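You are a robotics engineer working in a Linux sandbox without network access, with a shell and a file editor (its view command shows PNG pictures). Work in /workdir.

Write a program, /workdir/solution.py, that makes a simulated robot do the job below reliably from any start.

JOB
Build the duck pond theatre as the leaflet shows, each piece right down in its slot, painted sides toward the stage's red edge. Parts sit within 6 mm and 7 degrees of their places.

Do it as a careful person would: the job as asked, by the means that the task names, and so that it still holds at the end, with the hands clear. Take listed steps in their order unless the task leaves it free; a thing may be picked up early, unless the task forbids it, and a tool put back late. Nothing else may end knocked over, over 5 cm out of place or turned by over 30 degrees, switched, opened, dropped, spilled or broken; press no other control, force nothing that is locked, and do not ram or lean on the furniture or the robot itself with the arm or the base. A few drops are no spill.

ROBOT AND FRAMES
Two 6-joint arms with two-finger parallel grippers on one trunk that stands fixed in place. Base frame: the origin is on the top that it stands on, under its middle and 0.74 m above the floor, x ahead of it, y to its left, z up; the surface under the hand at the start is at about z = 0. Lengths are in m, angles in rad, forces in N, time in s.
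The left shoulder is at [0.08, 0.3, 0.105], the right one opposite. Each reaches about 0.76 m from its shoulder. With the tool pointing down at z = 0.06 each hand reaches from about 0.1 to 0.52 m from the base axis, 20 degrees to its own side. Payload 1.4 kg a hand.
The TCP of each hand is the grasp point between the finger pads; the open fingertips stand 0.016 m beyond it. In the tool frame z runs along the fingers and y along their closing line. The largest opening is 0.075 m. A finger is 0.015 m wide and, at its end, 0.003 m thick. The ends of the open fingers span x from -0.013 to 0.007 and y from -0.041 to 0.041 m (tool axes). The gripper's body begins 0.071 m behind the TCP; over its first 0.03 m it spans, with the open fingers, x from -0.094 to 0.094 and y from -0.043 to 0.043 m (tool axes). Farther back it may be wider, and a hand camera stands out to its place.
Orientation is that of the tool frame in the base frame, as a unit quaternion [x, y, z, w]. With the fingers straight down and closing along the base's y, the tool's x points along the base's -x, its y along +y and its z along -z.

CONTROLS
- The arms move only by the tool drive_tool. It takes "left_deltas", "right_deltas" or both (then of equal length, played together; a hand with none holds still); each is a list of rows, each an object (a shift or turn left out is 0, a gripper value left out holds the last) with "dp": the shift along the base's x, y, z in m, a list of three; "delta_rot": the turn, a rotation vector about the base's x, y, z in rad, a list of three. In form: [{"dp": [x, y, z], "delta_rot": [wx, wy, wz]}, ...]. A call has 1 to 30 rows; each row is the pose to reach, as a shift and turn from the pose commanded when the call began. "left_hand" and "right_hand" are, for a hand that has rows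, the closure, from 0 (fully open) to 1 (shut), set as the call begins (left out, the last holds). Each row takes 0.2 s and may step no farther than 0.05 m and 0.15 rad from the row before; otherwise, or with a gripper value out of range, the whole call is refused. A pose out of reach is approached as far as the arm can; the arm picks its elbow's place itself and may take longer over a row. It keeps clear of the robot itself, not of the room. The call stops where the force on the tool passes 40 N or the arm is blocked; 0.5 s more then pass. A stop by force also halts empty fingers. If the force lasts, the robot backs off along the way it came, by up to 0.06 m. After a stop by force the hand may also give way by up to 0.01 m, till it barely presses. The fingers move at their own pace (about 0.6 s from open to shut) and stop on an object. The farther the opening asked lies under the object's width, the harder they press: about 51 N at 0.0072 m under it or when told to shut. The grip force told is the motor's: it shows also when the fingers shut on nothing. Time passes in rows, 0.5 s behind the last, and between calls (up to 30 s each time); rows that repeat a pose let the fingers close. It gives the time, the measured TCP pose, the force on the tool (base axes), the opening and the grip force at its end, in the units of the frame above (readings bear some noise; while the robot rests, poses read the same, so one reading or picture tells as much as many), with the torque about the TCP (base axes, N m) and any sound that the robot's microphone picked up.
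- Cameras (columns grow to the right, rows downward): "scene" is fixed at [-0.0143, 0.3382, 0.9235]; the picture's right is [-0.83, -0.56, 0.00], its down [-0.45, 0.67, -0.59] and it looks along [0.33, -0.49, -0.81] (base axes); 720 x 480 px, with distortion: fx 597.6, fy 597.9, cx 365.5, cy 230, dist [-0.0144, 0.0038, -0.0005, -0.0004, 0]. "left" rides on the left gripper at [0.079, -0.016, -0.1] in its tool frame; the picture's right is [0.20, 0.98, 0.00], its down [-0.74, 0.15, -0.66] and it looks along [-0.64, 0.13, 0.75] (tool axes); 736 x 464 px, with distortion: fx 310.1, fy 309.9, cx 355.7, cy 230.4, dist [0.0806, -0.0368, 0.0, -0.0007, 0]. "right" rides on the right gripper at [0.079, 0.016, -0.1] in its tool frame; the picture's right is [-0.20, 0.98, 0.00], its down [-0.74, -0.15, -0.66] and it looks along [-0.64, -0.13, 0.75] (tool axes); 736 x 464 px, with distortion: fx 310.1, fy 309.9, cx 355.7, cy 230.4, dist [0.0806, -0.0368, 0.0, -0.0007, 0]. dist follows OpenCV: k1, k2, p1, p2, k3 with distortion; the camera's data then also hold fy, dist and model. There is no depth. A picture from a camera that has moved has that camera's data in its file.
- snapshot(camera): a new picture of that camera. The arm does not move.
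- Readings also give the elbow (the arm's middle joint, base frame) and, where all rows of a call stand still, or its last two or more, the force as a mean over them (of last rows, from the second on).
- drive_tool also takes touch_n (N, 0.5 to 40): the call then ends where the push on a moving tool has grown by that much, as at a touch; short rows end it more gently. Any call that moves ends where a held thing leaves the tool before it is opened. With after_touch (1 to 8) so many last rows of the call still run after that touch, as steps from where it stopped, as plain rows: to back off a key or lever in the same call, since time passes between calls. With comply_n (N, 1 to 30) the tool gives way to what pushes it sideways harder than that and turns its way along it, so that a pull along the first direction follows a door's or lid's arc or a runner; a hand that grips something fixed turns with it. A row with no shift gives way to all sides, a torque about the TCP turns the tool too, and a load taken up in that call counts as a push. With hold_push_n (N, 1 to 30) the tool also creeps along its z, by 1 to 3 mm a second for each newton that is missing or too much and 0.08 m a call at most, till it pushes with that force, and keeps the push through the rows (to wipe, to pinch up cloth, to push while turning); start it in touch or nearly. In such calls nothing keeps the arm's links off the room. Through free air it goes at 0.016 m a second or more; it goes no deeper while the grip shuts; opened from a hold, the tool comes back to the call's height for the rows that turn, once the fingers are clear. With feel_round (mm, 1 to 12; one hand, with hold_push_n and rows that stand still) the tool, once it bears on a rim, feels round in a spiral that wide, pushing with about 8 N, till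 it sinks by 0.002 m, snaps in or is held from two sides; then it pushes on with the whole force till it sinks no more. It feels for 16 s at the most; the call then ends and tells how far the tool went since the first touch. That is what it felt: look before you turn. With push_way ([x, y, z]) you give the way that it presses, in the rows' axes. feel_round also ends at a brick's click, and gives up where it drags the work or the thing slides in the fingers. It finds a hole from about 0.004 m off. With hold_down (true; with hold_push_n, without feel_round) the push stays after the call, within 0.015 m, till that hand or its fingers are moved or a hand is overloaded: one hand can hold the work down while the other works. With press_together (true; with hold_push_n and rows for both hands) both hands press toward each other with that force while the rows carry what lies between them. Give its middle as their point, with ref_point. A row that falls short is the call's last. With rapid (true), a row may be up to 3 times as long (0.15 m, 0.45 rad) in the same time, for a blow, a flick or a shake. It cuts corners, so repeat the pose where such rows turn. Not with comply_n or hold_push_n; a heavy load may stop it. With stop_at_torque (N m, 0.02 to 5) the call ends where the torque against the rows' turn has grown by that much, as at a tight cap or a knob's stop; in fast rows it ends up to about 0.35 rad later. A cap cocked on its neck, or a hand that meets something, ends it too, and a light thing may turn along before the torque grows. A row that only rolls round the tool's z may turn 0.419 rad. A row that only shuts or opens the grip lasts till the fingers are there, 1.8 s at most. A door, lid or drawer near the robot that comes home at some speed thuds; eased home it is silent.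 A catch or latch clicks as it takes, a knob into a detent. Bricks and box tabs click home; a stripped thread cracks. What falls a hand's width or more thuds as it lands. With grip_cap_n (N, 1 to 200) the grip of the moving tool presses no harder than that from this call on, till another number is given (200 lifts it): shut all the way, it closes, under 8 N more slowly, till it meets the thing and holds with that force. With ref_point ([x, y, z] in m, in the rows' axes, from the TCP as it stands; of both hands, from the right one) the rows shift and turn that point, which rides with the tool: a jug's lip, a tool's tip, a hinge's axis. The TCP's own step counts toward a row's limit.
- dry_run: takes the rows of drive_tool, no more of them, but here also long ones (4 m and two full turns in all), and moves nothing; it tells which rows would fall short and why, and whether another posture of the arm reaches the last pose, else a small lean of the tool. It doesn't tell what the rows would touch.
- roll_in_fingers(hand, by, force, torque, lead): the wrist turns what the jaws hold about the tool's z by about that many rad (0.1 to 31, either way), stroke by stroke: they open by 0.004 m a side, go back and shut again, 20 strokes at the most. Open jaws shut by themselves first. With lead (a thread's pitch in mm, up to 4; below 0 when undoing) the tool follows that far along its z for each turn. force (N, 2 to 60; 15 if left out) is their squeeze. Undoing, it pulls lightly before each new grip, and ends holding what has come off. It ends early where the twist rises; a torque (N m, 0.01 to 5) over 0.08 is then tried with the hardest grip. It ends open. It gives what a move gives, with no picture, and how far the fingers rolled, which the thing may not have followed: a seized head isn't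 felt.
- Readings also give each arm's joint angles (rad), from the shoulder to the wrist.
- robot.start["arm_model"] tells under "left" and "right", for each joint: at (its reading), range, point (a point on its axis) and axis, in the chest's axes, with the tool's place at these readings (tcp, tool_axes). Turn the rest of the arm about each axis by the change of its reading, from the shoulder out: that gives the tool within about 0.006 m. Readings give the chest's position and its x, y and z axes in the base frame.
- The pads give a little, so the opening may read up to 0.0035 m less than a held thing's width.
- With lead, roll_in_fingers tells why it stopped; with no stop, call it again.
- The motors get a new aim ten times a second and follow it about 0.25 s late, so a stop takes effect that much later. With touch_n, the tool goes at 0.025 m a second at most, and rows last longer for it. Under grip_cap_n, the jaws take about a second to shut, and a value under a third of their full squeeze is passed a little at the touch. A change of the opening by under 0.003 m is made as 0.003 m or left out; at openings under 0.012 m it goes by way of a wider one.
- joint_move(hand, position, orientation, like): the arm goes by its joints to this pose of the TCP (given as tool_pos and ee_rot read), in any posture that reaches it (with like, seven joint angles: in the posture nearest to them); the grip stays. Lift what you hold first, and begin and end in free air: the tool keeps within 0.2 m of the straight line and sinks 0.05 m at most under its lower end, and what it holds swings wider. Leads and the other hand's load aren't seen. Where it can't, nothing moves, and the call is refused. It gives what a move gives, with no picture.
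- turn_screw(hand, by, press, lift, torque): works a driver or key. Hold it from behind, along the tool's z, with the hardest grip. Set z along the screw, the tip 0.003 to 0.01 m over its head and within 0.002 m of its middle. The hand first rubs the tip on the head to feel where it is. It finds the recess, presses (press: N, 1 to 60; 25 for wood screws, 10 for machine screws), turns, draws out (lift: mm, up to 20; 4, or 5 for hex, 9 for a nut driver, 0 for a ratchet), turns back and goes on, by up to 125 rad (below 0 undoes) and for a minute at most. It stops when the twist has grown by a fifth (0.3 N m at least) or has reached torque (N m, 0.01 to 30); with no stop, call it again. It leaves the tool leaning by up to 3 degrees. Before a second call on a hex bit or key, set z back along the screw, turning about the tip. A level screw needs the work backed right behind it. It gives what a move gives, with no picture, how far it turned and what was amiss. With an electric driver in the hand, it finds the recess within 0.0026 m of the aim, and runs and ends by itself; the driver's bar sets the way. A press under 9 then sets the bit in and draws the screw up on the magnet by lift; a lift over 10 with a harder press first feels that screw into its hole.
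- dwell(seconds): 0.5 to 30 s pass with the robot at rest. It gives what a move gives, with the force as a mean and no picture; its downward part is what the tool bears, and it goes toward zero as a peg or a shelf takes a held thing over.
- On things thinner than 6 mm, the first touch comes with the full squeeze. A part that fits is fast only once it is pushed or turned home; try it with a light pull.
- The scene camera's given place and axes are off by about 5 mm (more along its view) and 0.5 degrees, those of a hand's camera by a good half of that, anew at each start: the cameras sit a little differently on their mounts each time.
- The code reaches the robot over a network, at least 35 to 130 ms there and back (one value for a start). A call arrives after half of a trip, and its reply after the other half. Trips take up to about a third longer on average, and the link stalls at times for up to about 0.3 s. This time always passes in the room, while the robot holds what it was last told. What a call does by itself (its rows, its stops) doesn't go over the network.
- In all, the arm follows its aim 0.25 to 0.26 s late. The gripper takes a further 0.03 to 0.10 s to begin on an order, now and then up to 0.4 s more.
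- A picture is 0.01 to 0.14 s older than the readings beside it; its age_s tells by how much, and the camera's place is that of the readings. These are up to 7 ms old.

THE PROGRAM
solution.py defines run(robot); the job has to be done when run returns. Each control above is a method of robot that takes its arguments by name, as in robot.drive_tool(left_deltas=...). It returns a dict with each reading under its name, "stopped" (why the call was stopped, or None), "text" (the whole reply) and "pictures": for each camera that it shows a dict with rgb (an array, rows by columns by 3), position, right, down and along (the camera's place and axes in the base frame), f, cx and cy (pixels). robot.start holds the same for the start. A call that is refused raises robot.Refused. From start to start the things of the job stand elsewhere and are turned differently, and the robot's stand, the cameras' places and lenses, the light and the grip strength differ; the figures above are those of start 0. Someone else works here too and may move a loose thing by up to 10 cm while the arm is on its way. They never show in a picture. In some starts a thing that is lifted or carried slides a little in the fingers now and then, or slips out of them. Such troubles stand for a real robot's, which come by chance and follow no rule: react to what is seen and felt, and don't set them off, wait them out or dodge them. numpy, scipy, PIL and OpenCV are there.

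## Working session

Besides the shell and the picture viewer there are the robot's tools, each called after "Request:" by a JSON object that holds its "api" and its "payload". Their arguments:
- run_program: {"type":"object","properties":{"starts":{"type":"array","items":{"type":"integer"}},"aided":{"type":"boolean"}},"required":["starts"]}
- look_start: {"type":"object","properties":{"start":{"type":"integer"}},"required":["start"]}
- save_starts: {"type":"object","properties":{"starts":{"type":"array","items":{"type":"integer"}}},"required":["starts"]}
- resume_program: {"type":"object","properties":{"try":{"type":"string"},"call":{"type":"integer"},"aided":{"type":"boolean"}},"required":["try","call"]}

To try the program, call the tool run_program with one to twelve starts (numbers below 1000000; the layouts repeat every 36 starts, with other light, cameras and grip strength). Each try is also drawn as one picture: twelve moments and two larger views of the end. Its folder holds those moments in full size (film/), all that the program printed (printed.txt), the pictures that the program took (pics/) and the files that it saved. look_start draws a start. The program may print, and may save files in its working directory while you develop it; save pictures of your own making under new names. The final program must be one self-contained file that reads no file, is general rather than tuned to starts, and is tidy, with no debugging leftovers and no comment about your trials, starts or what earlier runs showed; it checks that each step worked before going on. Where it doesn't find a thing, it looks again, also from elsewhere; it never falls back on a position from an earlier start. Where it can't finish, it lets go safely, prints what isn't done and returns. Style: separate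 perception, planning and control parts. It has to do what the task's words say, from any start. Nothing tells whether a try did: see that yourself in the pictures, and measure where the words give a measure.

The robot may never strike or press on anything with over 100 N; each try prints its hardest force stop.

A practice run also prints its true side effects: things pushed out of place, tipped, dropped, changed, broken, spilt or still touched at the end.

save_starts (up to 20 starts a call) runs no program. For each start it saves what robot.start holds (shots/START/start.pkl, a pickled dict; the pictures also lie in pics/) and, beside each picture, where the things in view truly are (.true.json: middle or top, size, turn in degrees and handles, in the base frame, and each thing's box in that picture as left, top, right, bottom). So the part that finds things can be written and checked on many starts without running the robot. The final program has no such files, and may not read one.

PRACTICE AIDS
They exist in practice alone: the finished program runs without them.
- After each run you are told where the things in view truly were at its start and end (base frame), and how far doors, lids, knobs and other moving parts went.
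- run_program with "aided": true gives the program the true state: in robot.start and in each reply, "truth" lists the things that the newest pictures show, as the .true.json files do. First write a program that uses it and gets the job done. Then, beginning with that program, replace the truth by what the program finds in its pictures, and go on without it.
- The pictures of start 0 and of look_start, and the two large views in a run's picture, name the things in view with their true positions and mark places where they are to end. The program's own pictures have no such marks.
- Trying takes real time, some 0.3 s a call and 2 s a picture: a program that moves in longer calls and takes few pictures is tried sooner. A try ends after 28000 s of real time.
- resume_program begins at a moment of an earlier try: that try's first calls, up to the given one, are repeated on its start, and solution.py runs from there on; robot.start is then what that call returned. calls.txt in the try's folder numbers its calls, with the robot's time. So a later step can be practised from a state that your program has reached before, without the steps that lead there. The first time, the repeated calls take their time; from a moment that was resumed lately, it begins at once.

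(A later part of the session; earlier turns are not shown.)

```bash
cd /workdir; cat src/p9_job.py
```

```text
# ======================================================================================
# The job
# ======================================================================================


class Builder:
    PARKED = np.array([-0.75, -0.35, 1.45, 1.1, 1.57, 0.0])
    MOST_STEPS = 10
    ROUGHLY = np.diag([1, 1, 0.5, 0.05, 0.05, 0.05])
    FEELERS = np.array([(0, 0), (0, 0), (1, 0), (-1, 0), (0, 1.3), (0, -1.3)]) * MM

    def __init__(self, robot):
        self.robot, self.world = robot, World()
        self.belief, self.eyes = self.world.belief, Eyes(robot, self.world)
        self.arms = {hand: Arm(robot, hand, self.belief) for hand in HANDS}
        self.rng = np.random.default_rng(1)

    # Moving about

    def space(self, hand, **options):
        held = self.world.held_by(hand)
        return Space(self.world, hand, self.arms[hand].gap, held, held and self.belief[held.name], **options)

    def go(self, hand, q):
        if q is None or np.isnan(q).any():
            raise Trouble("the %s arm does not reach" % hand)
        arm, space = self.arms[hand], self.space(hand)
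        path = Router(space, self.belief.joints(hand), q, self.rng).route()
        if path is None:
            raise Trouble("no free path for the %s arm" % hand)
        arm.travel(space, path)
        if arm.adrift and space.clearance(q[None])[0] > 0.02:
            arm.anchor()

    def park(self, hand):
        if np.abs(self.belief.joints(hand) - self.PARKED).max() > 0.15:
            self.go(hand, self.PARKED)

    def withdraw(self, hand, space):
        """Draws open fingers off what is between them."""
        arm, space.LEAST_MARGIN = self.arms[hand], 0.01
        out = space.way_out(arm.tool)[0]
        arm.glide(shifted(arm.tool, -0.035 * arm.tool[:3, 2] if out is None else out))

    # Looking

    def look(self, camera, *pieces):
        """Looks again where the board or the stage is not as it should be: the arm may still have been swinging,
        or else the stage has been pushed."""
        for attempt in range(3):
            sight = self.eyes.look(camera, *pieces)
            if False not in (sight.get(self.world.board), sight.get(self.world.stage)):
                break
            SAY("fixture missed", sight.get(self.world.board), sight.get(self.world.stage))
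            self.belief.note(self.robot.dwell(seconds=0.5))
            if attempt == 1 and sight.get(self.world.stage) is False:
                self.belief.loosen("stage", 60 * World.BRUSHED)
        return sight

    def watch(self, hand, points, facing, pieces=(), space=None, **options):
        """Moves a hand to where it sees the points, and looks."""
        self.go(hand, choose_view(self.world, space or self.space(hand), hand, points, facing, self.rng, **options))
        return self.look(hand, *pieces)

    def survey(self, hand, pieces, distance=0.24):
        """Looks at the theatre from one side to see how these pieces stand in it. Tells of each whether it was there."""
        self.park(other(hand))
        points = np.vstack([piece.outline(40 // len(pieces) + 3) for piece in pieces])
        self.watch(hand, points, (-0.9, -CHAINS[hand].side, 1), distance=distance, room=0.03)
        view, sight = self.eyes.last_view, {}
        for piece in pieces:
            self.belief.renew(piece.name, World.IN_SLOT if piece.part.hangs else World.TIPPED)
        for piece in pieces:
            sight[piece] = self.eyes.examine(view, piece, *self.world.bearers(piece), *self.world.riders(piece)).get(piece)
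        SAY("survey", *["%s:%s/%.0f" % (p.name[:8], sight[p], 1000 * turn_vector(self.belief[p.name])[1]) for p in pieces])
        return sight

    def prepare(self):
        if not self.eyes.find_board():
            raise Trouble("the stage is not in sight")
        for hand, arm in self.arms.items():
            arm.anchor()
            self.eyes.calibrate_mount(hand)
            arm.glide(shifted(arm.tool, 0.03 * UP), 0.02)
            self.park(hand)
        for hand, arm in self.arms.items():
            side = -CHAINS[hand].side
            for (x, y), (u, v), distance in (((0.03, 0.12), (-0.3, 0.2), 0.33), ((0, 0), (0, 1), 0.25), ((0.03, 0.2), (-0.8, -0.3), 0.25)):
                spots = np.array(list(itertools.product((-0.08, 0, 0.08), (-0.1, 0, 0.1), [0.03]))) + (x, side * y, 0)
                self.watch(hand, spots, (u, side * v, 1), distance=distance, room=0.039)
                if arm.gap > 0.05:
                    arm.grip(0.014, 5)
                    self.eyes.calibrate_mount(hand)
            self.park(hand)

    def feel(self, piece):
        """Makes sure by the gap between the fingers that the piece is still there."""
        hand = self.world.holder(piece)
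        if self.arms[hand].gap < 0.0015:
            self.belief.hand_over(piece.name, None)
            piece.lost = True
            raise Trouble("the %s has slipped out of the %s hand" % (piece.name, hand))

    def watch_held(self, piece, facing, heading):
        """Looks at a held piece with the other hand's camera, and at its seat if it is heading there by these joint angles."""
        hand = other(self.world.holder(piece))
        space, points = self.space(hand), self.world.landmarks(piece) if heading else piece.outline(40)
        for q in heading:
            space.beside(q)
        distance = max(0.15, 0.75 * np.ptp(points, axis=0).max())
        return self.watch(hand, points, piece.pose[:3, :3] @ facing, (piece, *self.world.bearers(piece)), space, distance=distance).get(piece)

    def check_grip(self, piece, heading=()):
        """Finds how the piece sits in its hand now."""
        for slide, facing in ((0.006, (-1, 0, 0.5)), (0.012, (-1, 0, 1.2)), (0.015, (1, 0, 1))):
            self.feel(piece)
            self.belief.let_slip(piece.name, spread(slide, 0, slide, 0, 10 * slide, 0))
            if self.watch_held(piece, facing, heading):
                self.look(self.world.holder(piece), piece, *self.world.bearers(piece))
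                return
        raise Trouble("the %s is not to be seen in the hand" % piece.name)

    def look_both(self, piece):
        near = (piece, *self.world.bearers(piece))
        sights = [self.look(hand, *near).get(piece) for hand in sorted(HANDS, key=lambda hand: hand == self.world.holder(piece))]
        return any(sights)

    # Taking

    def reach(self, piece, grasp):
        """Brings the open fingers round the piece."""
        hand, arm = grasp.hand, self.arms[grasp.hand]
        if abs(arm.gap - grasp.open_gap) > 0.0025:
            arm.grip(grasp.open_gap, 4)
        space, planned = self.space(hand), piece.pose
        space.LEAST_MARGIN = 0.02
        out = space.way_out(planned @ grasp.tool)[0]
        if out is None:
            raise Trouble("no way for the fingers to the %s" % piece.name)
        self.go(hand, space.solve(shifted(planned @ grasp.tool, out)))
        if self.look(hand, piece).get(piece) is False or np.linalg.norm(piece.pose[:3, 3] - planned[:3, 3]) > 0.012:
            raise Trouble("the %s is not where it was" % piece.name)
        weights = np.diag([0.5, 1, 0.5, 0.03, 0.03, 0.03]) @ np.kron(np.eye(2), arm.tool[:3, :3].T)
        arm.settle(shifted(piece.pose @ grasp.tool, out), weights, 0.002, 2)
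        arm.glide(piece.pose @ grasp.tool)
        self.look(hand, piece)
        arm.settle(piece.pose @ grasp.tool, weights, 0.0012, 3)

    def close_on(self, piece, grasp):
        arm = self.arms[grasp.hand]
        self.reach(piece, grasp)
        arm.grip(0, 6)
        SAY("shut", difference(arm.tool, piece.pose @ grasp.tool), arm.gap)
        if not -0.004 < arm.gap - grasp.width < 0.002 or arm.gap < 0.0015:
            raise Trouble("the fingers have missed the %s" % piece.name)

    def steady(self, piece):
        """Stands a piece that leans in its slot upright, between fingers that all but close."""
        grasp = choose_steadying(self.world, piece)
        if grasp is None:
            raise Trouble("no way to stand the %s upright" % piece.name)
        arm = self.arms[grasp.hand]
        self.park(other(grasp.hand))
        self.reach(piece, grasp)
        arm.grip(grasp.width + 0.002, 6)
        arm.grip(grasp.open_gap - 0.01, 4)
        self.belief.reset(piece.name, World.TIPPED, piece.part.seat, "stage")
        self.withdraw(grasp.hand, self.space(grasp.hand))

    def take(self, piece, grasp):
        arm = self.arms[grasp.hand]
        self.park(other(grasp.hand))
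        self.close_on(piece, grasp)
        self.belief.loosen(piece.name, World.IN_SLOT)
        self.belief.hand_over(piece.name, grasp.hand)
        lifted = shifted(arm.tool, (piece.part.gate + 0.008) * UP)
        arm.glide(lifted, 0.003)
        if arm.tool[2, 3] < lifted[2, 3] - 0.003:
            arm.glide(shifted(lifted, 0.002 * UP), 0.003)
        self.belief.loosen("board", spread(0.0002, 0.0002, 0, 0, 0, 0.0005))
        self.belief.lay_flat(piece.name)
        self.belief.let_slip(piece.name, spread(0.002, 0, 0.002, 0, 0.02, 0))
        self.feel(piece)
        self.look(grasp.hand, piece)
        SAY("grip", difference(self.belief[piece.name], inverse(grasp.tool)))

    def pass_on(self, piece, grasp):
        giver = self.arms[other(grasp.hand)]
        self.park(grasp.hand)
        self.go(giver.hand, grasp.offer)
        self.check_grip(piece)
        self.close_on(piece, grasp)
        self.feel(piece)
        self.belief.hand_over(piece.name, grasp.hand)
        giver.grip(giver.gap + Grasp.OPENING + 0.001, 4)
        self.belief.lay_flat(piece.name)
        self.withdraw(giver.hand, self.space(giver.hand))
        self.park(giver.hand)

    # Setting in

    def tool_for(self, piece, height, offset=0.0, seat=None):
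        seat = self.world.goal(piece) if seat is None else seat
        return seat @ piece.part.way_in(height, offset) @ inverse(self.belief[piece.name])

    def bring(self, piece):
        """Carries the piece to the roomiest height from which it can sink straight to its seat.
        Tells some joint angles on the way down."""
        hand, part = self.world.holder(piece), piece.part
        space, yielding = self.space(hand, alone=True), self.space(hand, alone=True).near_seat(piece)
        space.LEAST_MARGIN = yielding.LEAST_MARGIN = 0.02
        q = space.solve(np.array([self.tool_for(piece, part.gate + rise, part.offset) for rise in np.arange(0.006, 0.06, 0.004)]))
        room = np.where(np.minimum.accumulate(yielding.clearance(q)) > -0.002, np.minimum(space.clearance(q), 0.022), -1)
        self.park(other(hand))
        self.go(hand, q[np.argmax(room - 1e-4 * np.arange(len(q)))])
        return [angles for angles in (q[0], space.solve(self.tool_for(piece, 0))) if np.isfinite(angles).all()]

    def look_in_hand(self, piece, slip):
        """Looks with both cameras at a held piece that may have slid this far, and at what is to bear it."""
        self.feel(piece)
        self.belief.let_slip(piece.name, spread(np.array([1, 0.12, 1, 3, 10, 3]) * slip))
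        for bearer in self.world.bearers(piece):
            self.belief.loosen(bearer.name, World.TIPPED / 4 if piece.part.hangs else 400 * slip * World.IN_SLOT)
        return self.look_both(piece)

    def line_up(self, piece, feeler):
        """Sets the piece's tip on the arc that leads through its gate. Tells how far the shoulder has to turn."""
        arm, part = self.arms[self.world.holder(piece)], piece.part
        tip = pose((0, 0, -part.gate))
        for trims in range(9):
            point = self.belief[piece.name] @ tip
            rate = arm.rates(point)[:, 1]
            way = rate / -rate[2]
            entry = shifted(self.world.goal(piece) @ part.way_in(part.gate - 0.001, part.offset) @ tip, (*feeler, 0))
            aim = nudged(entry, -0.006 * way)
            miss = difference(arm.tool @ point, aim)
            weights = np.diag([1, 0.8, 0.25 if miss[2] < 0 else 0.1, max(0.02, 0.3 * part.span),
                               0.028 if part.lean[0] else 0.015, max(0.015, part.span)])
            weights[:, 2] += weights @ (way * (1, 1, 0, 1, 1, 1))
            if np.linalg.norm(weights @ miss) < 0.0006 + 0.00005 * trims or trims == 8:
                SAY("lined", miss, trims, way * MM ** 0)
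                return max(miss[2] + 0.011, 0.005) / -rate[2]
            arm.trim(aim, weights, point)
            self.look(arm.hand, piece, *self.world.bearers(piece))

    def pass_gate(self, piece, heading):
        """Lines the piece up over its gate and lets it plunge through. Where it catches, lifts it and aims anew,
        also with a look from the side."""
        arm, gate, offset = self.arms[self.world.holder(piece)], piece.part.gate, piece.part.offset
        for attempt, feeler in enumerate(self.FEELERS):
            arm.settle(self.tool_for(piece, gate + 0.006, offset), self.ROUGHLY, 0.004, 1)
            if attempt == 1:
                self.belief.let_slip(piece.name, spread(0.001, 0.0002, 0.001, 0.005, 0.01, 0.003))
                self.look(other(arm.hand), piece, *self.world.bearers(piece))
                self.watch_held(piece, (-1, CHAINS[arm.hand].side, 0.7), heading)
            if not self.look_in_hand(piece, 0.001):
                raise Trouble("the %s has moved in the fingers" % piece.name)
            arm.plunge(self.line_up(piece, feeler))
            SAY("plunged", self.world.offsets(piece).ravel(), attempt)
            if self.world.height(piece) > gate - 0.0035:
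                arm.glide(self.tool_for(piece, gate - 0.007, offset), 0.003)
                SAY("pushed", self.world.offsets(piece).ravel())
            self.belief.loosen("stage", World.BRUSHED)
            if self.world.height(piece) < gate - 0.0035:
                return
        raise Trouble("the %s does not go in" % piece.name)

    def hook_on(self, piece):
        """Brings the piece's front up to its bearer, so that the hook passes behind that on the way down."""
        arm, ready = self.arms[self.world.holder(piece)], False
        for press in np.array([0.3, 0.3, 0.8, 0.5, 1.2, 0.5, 1.5, 0.5]) * MM:
            arm.glide(self.tool_for(piece, 0.0105 if ready else 0.018, press), 0.002)
            self.look_in_hand(piece, 0.0005)
            SAY("hook", ready, self.world.standoff(piece) * 1000, self.world.height(piece) * 1000, turn_vector(self.world.bearers(piece)[0].pose)[1])
            if self.world.standoff(piece) < -0.006:
                break
            if self.world.height(piece) < 0.0135:
                return
            ready = self.world.standoff(piece) > -0.0011
        raise Trouble("the %s does not hook on" % piece.name)

    def sink_in_notch(self, piece):
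        """Lets a hooked piece plunge into its notch. It is never lifted far, for its hook would draw the bearer out."""
        arm, lean = self.arms[self.world.holder(piece)], piece.part.lean[0]
        for attempt, feeler in enumerate(np.array([0, 0, 1, -1, 1.8, -1.8]) * MM):
            seat = pose(self.world.leaning(piece, lean)[:3, 3], self.world.goal(piece)[:3, :3])
            if attempt or np.linalg.norm((self.tool_for(piece, 0.0105, 0, seat) - arm.tool)[:3, 3]) > 0.004:
                arm.glide(self.tool_for(piece, 0.0105, 0, seat), 0.002)
            self.look_in_hand(piece, 0.0015)
            if self.world.standoff(piece) < -0.0045:
                raise Trouble("the %s's hook is not behind its bearer" % piece.name)
            for _ in range(3):
                point, offsets = self.belief[piece.name], self.world.offsets(piece).mean(0)
                rate = arm.rates(point)[:, 1]
                miss = offsets[1] - (offsets[2] - NOTCH_DEPTH * MM) * rate[1] / rate[2] - feeler
                SAY("notch", offsets * 1000, miss * 1000, turn_vector(piece.pose)[1], turn_vector(self.world.bearers(piece)[0].pose)[1])
                if abs(miss) < 0.0005:
                    break
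                arm.trim(shifted(arm.tool @ point, (0, -miss, 0)), np.diag([0.3, 1, 0.4, 0.02, 0.02, 0.01]), point)
                self.look(arm.hand, piece, *self.world.bearers(piece))
            arm.plunge(max(self.world.height(piece) + 0.001, 0.005) / -rate[2])
            SAY("plunged", self.world.offsets(piece).ravel(), attempt)
            if self.world.height(piece) < 0.0055:
                return

    def set_in(self, piece):
        hand, bearers = self.world.holder(piece), self.world.bearers(piece)
        arm = self.arms[hand]
        heading = self.bring(piece)
        self.check_grip(piece, heading)
        if not can_set_in(self.world, piece):
            return
        self.pass_gate(piece, heading)
        if piece.part.hangs:
            self.hook_on(piece)
            self.sink_in_notch(piece)
            upright = shifted(self.world.leaning(piece, 0.005), self.world.offsets(piece).mean(0) * (0, 1, 0))
            arm.glide(upright @ inverse(self.belief[piece.name]), 0.002)
            self.belief.reset(bearers[0].name, World.TIPPED, bearers[0].part.seat, "stage")
        else:
            arm.glide(self.tool_for(piece, 0), 0.003)
        seen = self.look_in_hand(piece, 0.002)
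        SAY("sunk", self.world.offsets(piece).ravel(), seen, turn_vector(piece.pose)[1])
        home = self.world.standoff(piece) > -0.0045 if piece.part.hangs else self.world.is_seated(piece, piece.part.gate - 0.003)
        if not (seen and home):
            raise Trouble("the %s is not down in its seat" % piece.name)
        self.belief.hand_over(piece.name, bearers[0].name if piece.part.hangs else "stage")
        arm.grip(thickness(piece) + Grasp.RELEASE, 4)
        self.withdraw(hand, self.space(hand).near_seat(piece))
        self.belief.loosen("stage", World.BRUSHED)
        self.belief.loosen(piece.name, spread(0.001, 0.001, 0.003, 0.02, 0.03, 0.01))
        for bearer in bearers:
            self.belief.loosen(bearer.name, World.IN_SLOT)
        seen = self.look_both(piece)
        SAY("left", self.world.offsets(piece).ravel(), seen, turn_vector(piece.pose)[1])
        self.review(other(hand), piece)

    # The whole

    def review(self, hand, piece):
        """Surveys the piece just handled and the tall ones, which tip at a touch."""
        self.survey(hand, [each for each in self.world.pieces.values()
                           if self.world.is_built_in(each) and (each is piece or each.shape.high[2] > 0.1 or each.part.rests_on)])

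    def come_clear(self):
        """After a step has failed: lifts what is held out of its slot and draws empty hands back."""
        for arm in self.arms.values():
            arm.back_off()
        for hand, arm in sorted(self.arms.items(), key=lambda item: bool(self.world.held_by(item[0]))):
            space = self.space(hand)
            space.LEAST_MARGIN = 0
            if self.world.held_by(hand):
                room = space.clearance(space.line(arm.tool, 0.04 * UP))
                arm.glide(shifted(arm.tool, 0.004 * np.argmax(np.minimum(room, 0.006)) * UP), 0.003)
            elif space.clearance(self.belief.joints(hand)[None])[0] < 0.006:
                arm.grip(arm.gap + 0.006 if arm.gap < 0.02 else None, 4)
                self.withdraw(hand, self.space(hand))

    def advance(self, piece):
        """Does the next thing that the piece needs."""
        self.world.update()
        if piece.lost:
            raise Trouble("the %s is lost" % piece.name)
        if self.world.holder(piece) and can_set_in(self.world, piece):
            return self.set_in(piece)
        if self.world.is_built_in(piece):
            for hand in HANDS:
                self.survey(hand, [piece], 0.18)
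            if self.is_done(piece):
                return
        if not self.world.holder(piece) and self.world.is_seated(piece):
            leaner = self.world.bearers(piece)[0] if piece.part.hangs else piece
            self.steady(leaner)
            return self.review(self.rng.choice(HANDS), leaner)
        grasp = choose_grasp(self.world, piece, self.rng)
        if grasp is None:
            raise Trouble("no way to grasp the %s" % piece.name)
        SAY("grasp", piece.name, grasp.hand, grasp.tool[:3, 2], carry(grasp.tool, PINCH) * 1000)
        return self.pass_on(piece, grasp) if self.world.holder(piece) else self.take(piece, grasp)

    def is_done(self, piece):
        return self.world.is_built_in(piece) and self.world.is_seated(piece) and self.world.overhang(piece) < 0.0048

    def unfinished(self):
        """The pieces that are not yet right: a held one first, then in the leaflet's order."""
        return sorted((piece for piece in self.world.pieces.values() if not self.is_done(piece)),
                      key=lambda piece: not self.world.holder(piece))

    def build(self):
        steps, troubled = collections.Counter(), False
        while self.unfinished():
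            piece = self.unfinished()[0]
            steps[piece] += 1
            if steps[piece] > self.MOST_STEPS:
                return
            STEP(self, piece)
            try:
                if troubled:
                    self.come_clear()
                self.advance(piece)
                troubled = False
            except (Trouble, self.robot.Refused) as trouble:
                print("Trying again:", trouble)
                troubled = True
```

```bash
cd /workdir; cat src/p0_head.py src/p1_geometry.py src/p2_kit.py
```

```text
"""Builds the duck pond theatre with two arms, guided by the hand cameras.

Parts: geometry, the kit's model, the robot's model, perception, planning, control, the job.
Lengths are in metres unless a table says millimetres; poses are 4 x 4 matrices.
"""
import collections
import contextlib
import functools
import itertools

import cv2
import numpy as np
from scipy.linalg import block_diag
from scipy.ndimage import minimum_filter1d
from scipy.spatial.distance import cdist
from scipy.spatial.transform import Rotation

MM = 0.001
HANDS = ("left", "right")
# ======================================================================================
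# Geometry
# ======================================================================================


def turn(vector):
    return cv2.Rodrigues(np.asarray(vector, float))[0]


def turn_vector(matrix):
    m = matrix
    sines = np.array([m[2, 1] - m[1, 2], m[0, 2] - m[2, 0], m[1, 0] - m[0, 1]]) / 2
    sine, cosine = np.linalg.norm(sines), (m[0, 0] + m[1, 1] + m[2, 2] - 1) / 2
    if cosine < -0.9:
        return Rotation.from_matrix(m[:3, :3]).as_rotvec()
    return sines * (np.arctan2(sine, cosine) / sine if sine > 1e-12 else 1)


def about(axis, angle):
    """Rotations about one of the three axes, for one angle or an array of them."""
    matrix = np.zeros(np.shape(angle) + (3, 3))
    i, j = (axis + 1) % 3, (axis + 2) % 3
    matrix[..., axis, axis] = 1
    matrix[..., i, i] = matrix[..., j, j] = np.cos(angle)
    matrix[..., j, i] = np.sin(angle)
    matrix[..., i, j] = -matrix[..., j, i]
    return matrix


def pose(position=(0, 0, 0), rotation=np.eye(3)):
    matrix = np.zeros(np.broadcast_shapes(np.shape(position)[:-1], np.shape(rotation)[:-2]) + (4, 4))
    matrix[..., :3, :3], matrix[..., :3, 3], matrix[..., 3, 3] = rotation, position, 1
    return matrix


def inverse(frame):
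    back = np.swapaxes(frame[..., :3, :3], -1, -2)
    return pose(-(back @ frame[..., :3, 3:])[..., 0], back)


def carry(frame, points):
    """The points of a frame (or of each of a stack of frames) in outer axes."""
    shift = frame[..., None, :3, 3] if frame.ndim > 2 else frame[:3, 3]
    return np.asarray(points, float) @ np.swapaxes(frame[..., :3, :3], -1, -2) + shift


def nudged(frame, step):
    """The frame shifted by step[:3] and turned about its own origin by step[3:], in outer axes."""
    return pose(frame[:3, 3] + step[:3], turn(step[3:6]) @ frame[:3, :3])


def shifted(frame, shift):
    return pose(frame[..., :3, 3] + shift, frame[..., :3, :3])


def difference(frame, reference):
    """The step that nudges reference into frame."""
    return np.r_[frame[:3, 3] - reference[:3, 3], turn_vector(frame[:3, :3] @ reference[:3, :3].T)]


def swung(covariance, arm):
    """The covariance of a frame's step, given that of a pivot from which it lies at this offset."""
    lever = np.eye(6)
    lever[:3, 3:] = np.cross(arm, np.eye(3))
    return lever @ covariance @ lever.T


def spread(*deviations):
    return np.diag(np.square(np.hstack(deviations).astype(float)))


def unit(v):
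    return v / np.maximum(np.linalg.norm(v, axis=-1, keepdims=True), 1e-12)


def rectangle(u0, u1, v0, v1):
    return [(u0, v0), (u1, v0), (u1, v1), (u0, v1)]


def ellipse(u, v, width, height=None):
    height = height or width
    angles = np.linspace(0, 2 * np.pi, int(10 * np.sqrt(max(width, height))), endpoint=False)
    return np.c_[u + width * np.cos(angles), v + height * np.sin(angles)]


def star(u, v, outer, inner, tips, first):
    angles = np.radians(first) + np.arange(2 * tips) * np.pi / tips
    return np.tile([outer, inner], tips)[:, None] * np.c_[np.cos(angles), np.sin(angles)] + (u, v)


def merged(outlines, within=rectangle(-150, 150, 0, 150)):
    """The outline of several overlapping ones, cut to a rectangle."""
    fine = 16
    low = np.maximum(np.vstack(outlines).min(0), np.min(within, 0))
    high = np.minimum(np.vstack(outlines).max(0), np.max(within, 0))
    image = np.zeros(np.rint((high - low) * fine).astype(int)[::-1] + 1, np.uint8)
    for outline in outlines:
        cv2.fillPoly(image, [np.rint((np.array(outline) - low) * fine).astype(np.int32)], 1)
    contour = max(cv2.findContours(image, cv2.RETR_EXTERNAL, cv2.CHAIN_APPROX_SIMPLE)[0], key=cv2.contourArea)
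    return cv2.approxPolyDP(contour, 0.1 * fine, True)[:, 0] / fine + low


def sampled(lines, spacing):
    """Points along straight lines, the lines' directions, and the normals of the two facets that meet in a line
    which shows only as a silhouette."""
    points, directions, facets = [], [], []
    for a, b, *normals in lines:
        count = max(1, int(np.linalg.norm(b - a) / spacing))
        points.append(a + (b - a) * ((np.arange(count) + 0.5) / count)[:, None])
        directions.append(np.tile(unit(b - a), (count, 1)))
        facets.append(np.tile(normals or np.zeros((2, 3)), (count, 1, 1)))
    return np.vstack(points), np.vstack(directions), np.vstack(facets)


def lit(normals, up):
    """The share of a colour that faces show, in light from above."""
    return (0.68 + 0.32 * (normals @ up))[:, None]


class Wedge:
    """A solid of one colour between two level rectangles, each given as z, x from and to, y from and to (mm)."""

    def __init__(self, first, second, colour):
        self.corners = np.array([[(x, y, z) for x, y in rectangle(*box)] for z, *box in (first, second)]) * MM
        a, b = self.corners
        normals = unit(np.r_[np.cross(np.roll(a, -1, 0) - a, b - a), [(0, 0, 1), (0, 0, 1)]])
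        anchors = np.r_[a, a[:1], b[:1]]
        self.normals = normals * np.sign((normals * (anchors - self.corners.mean((0, 1)))).sum(1))[:, None]
        self.levels = (self.normals * anchors).sum(1)
        self.colour = np.array(colour, float)

    def distance(self, points):
        return (points @ self.normals.T - self.levels).max(-1)

    def cast(self, origin, rays, shrink, up):
        slopes = rays @ self.normals.T
        steps = (self.levels - shrink - self.normals @ origin) / np.where(np.abs(slopes) < 1e-9, 1e-9, slopes)
        entries = np.where(slopes <= -1e-9, steps, 0)
        hit = np.flatnonzero(entries.max(1) < np.where(slopes > -1e-9, steps, np.inf).min(1))
        return hit, entries[hit].max(1), self.colour * lit(self.normals[entries[hit].argmax(1)], up)

    def edges(self, spacing):
        a, b = self.corners
        return sampled([*zip(a, np.roll(a, 1, 0)), *zip(b, np.roll(b, 1, 0)), *zip(a, b)], spacing)


class Prism:
    """An outline (mm) drawn out along one axis, with paint on one of its two faces.

    Upright prisms have their outline in y and z and their paint toward -x; flat ones have it in x and y
    and their paint on top. The odd colour is that of an upright one's back, or of a flat one's side toward -x.
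    A decal is an outline with a colour.
    """
    CELL = 0.25 * MM
    BORDER = 40

    def __init__(self, outline, depth, paint, side, odd=None, decals=(), flat=False):
        self.outline = np.array(outline, float) * MM
        if cv2.contourArea(np.float32(outline), True) < 0:
            self.outline = self.outline[::-1]
        ways = unit(np.roll(self.outline, -1, 0) - self.outline)
        self.normals = np.c_[ways[:, 1], -ways[:, 0], np.zeros(len(ways))]
        self.axes = [0, 1, 2] if flat else [1, 2, 0]
        self.low = np.r_[self.outline.min(0), depth[0] * MM]
        self.high = np.r_[self.outline.max(0), depth[1] * MM]
        self.flat = flat
        self.is_box = len(outline) == 4
        self.decals = [np.array(shape, float) * MM for shape, _ in decals]
        self.colours = np.array([side, side if odd is None else odd, paint] + [c for _, c in decals], float)
        self.cell = max(self.CELL, (self.high - self.low)[:2].max() / 1100)
        self.corner = self.low[:2] - self.BORDER * self.cell
        size = np.ceil((self.high[:2] - self.corner) / self.cell).astype(int) + self.BORDER
        inside = self._filled(np.zeros(size[::-1], np.uint8), self.outline, 1)
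        self.field = self.cell * (cv2.distanceTransform(1 - inside, cv2.DIST_L2, 5)
                                  - cv2.distanceTransform(inside, cv2.DIST_L2, 5) + inside)
        self.painting = np.full(size[::-1], 2, np.uint8)
        for index, shape in enumerate(self.decals):
            self._filled(self.painting, shape, 3 + index)

    def _filled(self, image, shape, value):
        return cv2.fillPoly(image, [np.round((shape - self.corner) / self.cell * 16).astype(np.int32)], value, shift=4)

    def _cells(self, points):
        cells = np.rint((points[..., :2] - self.corner) / self.cell).astype(int)
        return np.clip(cells[..., 1], 0, self.field.shape[0] - 1), np.clip(cells[..., 0], 0, self.field.shape[1] - 1)

    def _outer(self, local):
        points = np.empty_like(local)
        points[..., self.axes] = local
        return points

    def distance(self, points):
        local = points[..., self.axes]
        beyond = np.maximum(self.low - local, local - self.high)
        across = np.hypot(np.maximum(beyond[..., 0], 0), np.maximum(beyond[..., 1], 0))
        across = np.where(across > 0, across, beyond[..., :2].max(-1))
        if not self.is_box:
            across = np.maximum(across, self.field[self._cells(local)])
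        along = beyond[..., 2]
        return np.hypot(np.maximum(across, 0), np.maximum(along, 0)) + np.minimum(np.maximum(across, along), 0)

    def cast(self, origin, rays, shrink, up):
        """Which rays hit, how far out, and the colour there."""
        origin, rays = origin[self.axes], rays[:, self.axes]
        rays = np.where(np.abs(rays) < 1e-9, 1e-9, rays)
        first, second = (self.low + shrink - origin) / rays, (self.high - shrink - origin) / rays
        entries = np.minimum(first, second)
        hit = np.flatnonzero(np.maximum(entries.max(1), 0) < np.maximum(first, second).min(1))
        if len(hit) == 0:
            return hit, np.zeros(0), np.zeros((0, 3))
        rays, enter, leave = rays[hit], entries[hit, 2], np.maximum(first, second)[hit, 2]
        face = (enter > 0) & (self.field[self._cells(origin + enter[:, None] * rays)] <= -shrink)
        face &= entries[hit].argmax(1) == 2
        corners = self.outline - shrink * unit(self.normals + np.roll(self.normals, 1, 0))[:, :2] - origin[:2]
        sides = rays[:, :2] @ (corners[:, ::-1] * (1, -1)).T
        slopes = rays @ self.normals.T
        steps = (corners * self.normals[:, :2]).sum(1) / np.minimum(slopes, -1e-9)
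        crossing = (sides * np.roll(sides, -1, 1) <= 0) & (slopes < 0) & (steps > 0)
        steps = np.where(crossing & (steps >= enter[:, None] - 1e-4) & (steps <= leave[:, None]), steps, np.inf)
        near = np.where(face, enter, steps.min(1))
        kept = np.isfinite(near)
        face, rays, near, facet = face[kept], rays[kept], near[kept], steps[kept].argmin(1)
        painted = face & ((rays[:, 2] < 0) == self.flat)
        odd = self.normals[facet, 0] < -0.5 if self.flat else face
        colours = self.colours[np.where(painted, self.painting[self._cells(origin + near[:, None] * rays)], odd.astype(int))]
        return hit[kept], near, colours * np.where(face[:, None] | self.flat, 1, lit(self.normals[facet], up[self.axes]))

    def edges(self, spacing):
        """Points on the edges and the decals' borders."""
        front = self.high[2] if self.flat else self.low[2]
        loops = [(self.outline, self.low[2]), (self.outline, self.high[2])] + [(d, front) for d in self.decals]
        lines = [(np.r_[a, w], np.r_[b, w]) for loop, w in loops for a, b in zip(loop, np.roll(loop, -1, 0))]
        across = [(np.r_[corner, self.low[2]], np.r_[corner, self.high[2]]) + ((a, b) if a @ b > 0.8 else ())
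                  for corner, a, b in zip(self.outline, self.normals, np.roll(self.normals, 1, 0))]
        parts = zip(sampled(lines, spacing), sampled(across, spacing if self.flat else spacing / 2))
        return [self._outer(np.vstack(part)) for part in parts]


class Shape:
    """A rigid thing made of prisms and wedges. Its handle is the prism by whose faces it is pinched."""
    SPACING = 1.5 * MM

    def __init__(self, solids, handle=None):
        self.solids, self.handle = solids, handle or solids[0]
        edges = [solid.edges(self.SPACING) for solid in solids]
        self.points, self.directions, self.facets = map(np.vstack, zip(*edges))
        self.boxes = [(points.min(0), points.max(0)) for points, _, _ in edges]
        self.rank = (np.arange(len(self.points)) * 0.6180339887) % 1
        self.low, self.high = self.points.min(0), self.points.max(0)

    def some(self, count):
        """So many points on its edges."""
        return self.points[self.rank < count / len(self.rank)]

    def distance(self, points):
        return np.min([solid.distance(points) for solid in self.solids], axis=0)


class Body:
    """A shape at a pose in the board's frame."""

    def __init__(self, shape, frame):
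        self.shape, self.pose = shape, frame
# ======================================================================================
# The kit. All in mm. The board's frame: origin on the table under the stage's middle, x toward the back.
# A piece's frame: origin where its shoulder meets the middle of its tab, painted face toward -x.
# ======================================================================================

TABLE, WALL, DARK = (225, 195, 135), (225, 215, 195), (70, 70, 66)
MAT, WOOD, WOOD_SIDE = (85, 128, 115), (232, 208, 150), (135, 118, 80)
WHITE, HOLE, CARD_EDGE, CARD_BACK = (235, 235, 225), (70, 62, 48), (205, 205, 195), (120, 118, 105)
GRASS, POND, BANK, RED, YELLOW = (170, 225, 110), (155, 215, 250), (220, 160, 100), (175, 50, 45), (215, 170, 30)
BROWN, ORANGE = (110, 72, 42), (228, 112, 38)
MAT_TOP, RACK_TOP, STAGE_TOP, TAB_DEPTH = 9, 24, 29, 13
SLOT_WIDTH, PILLAR_HEIGHT, NOTCH_DEPTH, HOOK_LENGTH = 4.4, 128, 8, 15.5
SLOT_PLAY = 0.06  # rad that a card can lean either way in its slot


def tab(length, root=0, end=-TAB_DEPTH):
    half, knee = length / 2, end + 3 * np.sign(root - end)
    full, tip = (-2, 2, -half, half), (-0.7, 0.7, 1.3 - half, half - 1.3)
    return [Wedge((root, *full), (knee, *full), CARD_EDGE), Wedge((knee, *full), (end, *tip), CARD_EDGE)]


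def card(outline, paint, decals, tab_length):
    return Shape([Prism(outline, (-2, 2), paint, CARD_EDGE, CARD_BACK, decals)] + tab(tab_length))


def sky_shape():
    outline = [(105, 0), (105, 140), (-42, 140), (-42, 132), (-62, 132), (-62, 140), (-105, 140), (-105, 0)]
    cloud = merged([ellipse(0, 20, 22, 7.5), ellipse(6, 26, 10, 8), ellipse(-8, 25, 8.5, 6)]) - (0, 20)
    return card(outline, (150, 205, 235), [(cloud + (57, 112), WHITE), (cloud + (1, 96), WHITE)], 100)


def hill_shape():
    light, dark, frame = ellipse(49.5, 0, 89.5, 76), ellipse(-50, 0, 94, 58), rectangle(-103, 103, 0, 90)
    dots = [(ellipse(y, z, 2), WHITE) for y, z in ((48, 62), (30, 58), (12, 50), (2, 38), (-14, 42), (-32, 47))]
    return card(merged([light, dark], frame), (120, 185, 80), [(merged([dark], frame), (85, 155, 65))] + dots, 76)


def tree_shape(crown_colour, dot_colour):
    trunk = [(17.4, 0), (7, 13), (6, 62), (-6, 62), (-7, 13), (-17.4, 0)]
    crown = [ellipse(14.5, 70, 17.2), ellipse(-14.5, 70, 17.2), ellipse(0, 88, 21.8)]
    dots = [(ellipse(y, z, 2.7), dot_colour) for y, z in ((9, 98), (-8, 96), (6, 84), (18, 70), (-2, 68), (-17, 73))]
    return card(merged([trunk] + crown), BROWN, [(merged(crown), crown_colour)] + dots, 28)


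def wave_shape(crests, height, paint, tab_length):
    top = np.c_[11.0 * np.arange(-crests + 1, crests), height - 5 * (np.arange(2 * crests - 1) % 2)]
    foam = np.r_[top - (0, 4.8), top[::-1] - (0, 7.0)]
    return card(np.r_[top, [(top[-1, 0], 0), (top[0, 0], 0)]], paint, [(foam, (190, 210, 215))], tab_length)


def duck_shape(scale, tab_length):
    head, beak = ellipse(13.5, 41.9, 14.2), ellipse(29, 40.5, 9.2, 3.9)
    outline = merged([ellipse(-0.9, 14.3, 27.7, 18.5), head, beak, [(-18.7, 27), (-34, 37), (-27.7, 13), (-18.7, 13)]])
    decals = [(merged([beak], rectangle(27.2, 45, 0, 60)), ORANGE), (ellipse(-5.2, 16, 14.7, 8.2), (180, 125, 20)),
              (ellipse(16.6, 45.3, 5.1), WHITE), (ellipse(17.9, 45, 2.6), DARK)]
    return card(outline * scale, YELLOW, [(shape * scale, colour) for shape, colour in decals], tab_length)


def reed_shape():
    heads = [ellipse(10, 35, 4.1, 9), ellipse(-10, 35, 4.1, 9), ellipse(0, 49, 4.1, 9)]
    stalks = [[(12.8, 0), (14.6, 25.8), (-14.6, 25.8), (-12.8, 0)], rectangle(-3.2, 3.2, 20, 44), rectangle(8, 12, 20, 30),
              rectangle(-12, -8, 20, 30)]
    return card(merged(stalks + heads), (62, 130, 58), [(head, BROWN) for head in heads], 13)


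def sun_shape():
    """Its origin is where its hook rests on an edge. It is pinched by its face and its hook."""
    disc = Prism(star(0, 0, 21, 17.2, 12, 15), (-5.4, -2.4), ORANGE, CARD_EDGE, CARD_BACK, [(ellipse(0, 0, 14.6), (240, 200, 25))])
    hook = [Wedge((0, -2.4, 5.4, -9, 9), (12, -2.4, 5.4, -9, 9), CARD_EDGE),
            Wedge((0, 2.4, 5.4, -9, 9), (-12.5, 2.4, 5.4, -9, 9), CARD_EDGE),
            Wedge((-12.5, 2.4, 5.4, -9, 9), (-HOOK_LENGTH, 3.4, 4.4, -9, 9), CARD_EDGE)]
    return Shape([disc] + hook, Prism(rectangle(-9, 9, -12.5, 12), (-5.4, 5.4), ORANGE, CARD_EDGE))


def pillar_shape():
    bands = [(rectangle(-18, 18, 0, 5), YELLOW), (rectangle(-18, 18, 44, 50), YELLOW)]
    shaft = Prism(rectangle(-18, 18, 0, PILLAR_HEIGHT), (-5, 5), RED, CARD_EDGE, CARD_BACK, bands)
    return Shape([shaft] + tab(22) + tab(22, PILLAR_HEIGHT, PILLAR_HEIGHT + 10))


def arch_shape():
    """Its origin is the middle of its underside."""
    y = np.linspace(-128, 128, 25)
    outline = np.r_[np.c_[y, 39.3 - 13 * (y / 128) ** 2], [(128, 0), (-128, 0)]]
    stars = [(star(y, 18.7, r, 0.45 * r, 5, 90), YELLOW) for y, r in ((0, 11), (45, 9), (-45, 9), (90, 7), (-90, 7))]
    return Shape([Prism(outline, (-6.5, 6.5), RED, CARD_EDGE, CARD_BACK, [(rectangle(-128, 128, 0, 4), YELLOW)] + stars)])


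class Part:
    """A part of the kit: its place in the racks, its seat in the theatre, and half the span of its tabs.

    Its gate is the height over the seat at which it may first catch, and it passes there best at an offset in x.
    It goes in leaning forward by so many rad, and so many more for each mm of height, to spare the wrist or a neighbour.
    """

    def __init__(self, name, shape, rack, seat, span, gate=TAB_DEPTH, offset=0, rests_on=(), lean=(0, 0)):
        self.name, self.shape, self.rests_on, self.lean = name, shape, rests_on, lean
        self.rack, self.seat = pose(np.r_[rack, RACK_TOP][:3] * MM), pose(np.r_[seat, STAGE_TOP][:3] * MM)
        self.span, self.gate, self.offset = span * MM, gate * MM, offset * MM
        self.hangs = len(rests_on) == 1

    def way_in(self, height, offset=0.0):
        """Its pose at this height on the way in, in the frame of its seat."""
        lean = self.lean[0] + self.lean[1] * np.clip(height / MM - NOTCH_DEPTH, 0, 22)
        return pose((offset, 0, 0), about(1, -lean)) @ pose((0, 0, height))


def kit_list():
    """In the leaflet's order."""
    duckling, reed, pillar = duck_shape(0.583, 18), reed_shape(), pillar_shape()
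    return [
        Part("sky", sky_shape(), (182, 267), (82, 0), 50, lean=(0.05, 0)),
        Part("sun", sun_shape(), (-81, 267, 59), (82, -52, STAGE_TOP + 132), 9, 23, -1.8, ["sky"], (0.05, 0.005)),
        Part("hill", hill_shape(), (182, -267), (54, 0), 38, lean=(0.05, 0)),
        Part("apple tree", tree_shape((50, 125, 58), (190, 55, 45)), (112, 322), (26, 66), 14),
        Part("cherry tree", tree_shape((215, 150, 175), WHITE), (112, 212), (26, -66), 14),
        Part("long wave", wave_shape(9, 30, (45, 88, 145), 58), (112, -267), (-2, 0), 29, lean=(0.05, 0)),
        Part("mother duck", duck_shape(1, 30), (42, 318.7), (-30, 42), 15),
        Part("first duckling", duckling, (42, 204.4), (-30, -16), 9),
        Part("second duckling", duckling, (42, -205.6), (-30, -60), 9),
        Part("left reed", reed, (42, -275), (-58, 76), 6.5),
        Part("right reed", reed, (42, -340), (-58, -76), 6.5),
        Part("short wave", wave_shape(6, 17, (48, 130, 130), 44), (-23, 267), (-58, 0), 22),
        Part("left pillar", pillar, (-23, -222), (-84, 108), 11),
        Part("right pillar", pillar, (-23, -312), (-84, -108), 11),
        Part("arch", arch_shape(), (162, 0, MAT_TOP), (-84, 0, STAGE_TOP + PILLAR_HEIGHT), 108, 10, 0, ["left pillar", "right pillar"]),
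    ]


def stage_shape(kit):
    slots = [(*part.seat[:2, 3] / MM, 2 * part.span / MM + 1) for part in kit if not part.rests_on]
    decals = [(rectangle(12, 98, -130, 130), GRASS), (rectangle(-98, -70, -130, 130), BANK)]
    for rim, colour in ((1.4, WHITE), (0, HOLE)):
        half = SLOT_WIDTH / 2 + rim
        decals += [(rectangle(x - half, x + half, y - size / 2 - rim, y + size / 2 + rim), colour) for x, y, size in slots]
    return Shape([Prism(rectangle(-98.5, 98, -130, 130), (MAT_TOP, STAGE_TOP), POND, (110, 95, 65), (140, 48, 42), decals, True)])


def board_shape():
    """The mat, the racks and the sun's holder."""
    blocks = [rectangle(x - 11, x + 11, y - 95, y + 95) for x in (182, 112, 42, -23) for y in (267, -267)]
    blocks.append(rectangle(-96, -66, 237, 297))
    holder = Wedge((RACK_TOP, -83, -79, 251, 283), (59, -83, -79, 251, 283), CARD_EDGE)
    return Shape([Prism(rectangle(-113, 207, -380, 380), (0, MAT_TOP), MAT, (170, 145, 100), flat=True), holder]
                 + [Prism(block, (MAT_TOP, RACK_TOP), WOOD, WOOD_SIDE, flat=True) for block in blocks])


def room_shape():
    """What the arms keep away from besides the kit: the table, the walls, the shelves and the leaflet's reach."""
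    blocks = [((-900, 900, -1200, 1200), (-100, 0)), ((440, 700, -1200, 1200), (0, 1000)),
              ((-900, 700, -900, -635), (0, 1000)), ((130, 700, 580, 1500), (0, 1000))]
    leaflet = Wedge((0, 242, 500, -330, 310), (290, 360, 500, -330, 310), WALL)
    return Shape([Wedge((low, *box), (high, *box), WALL) for box, (low, high) in blocks] + [leaflet])


def trunk_shape():
    """The robot's mast, its head and its shoulders, in its base frame."""
    blocks = [((-65, 65, -65, 65), (0, 800)), ((-50, 250, -70, 70), (580, 780))]
    blocks += [((5, 115, y - 55, y + 55), (0, 150)) for y in (300, -300)]
    return Shape([Wedge((low, *box), (high, *box), DARK) for box, (low, high) in blocks])
```

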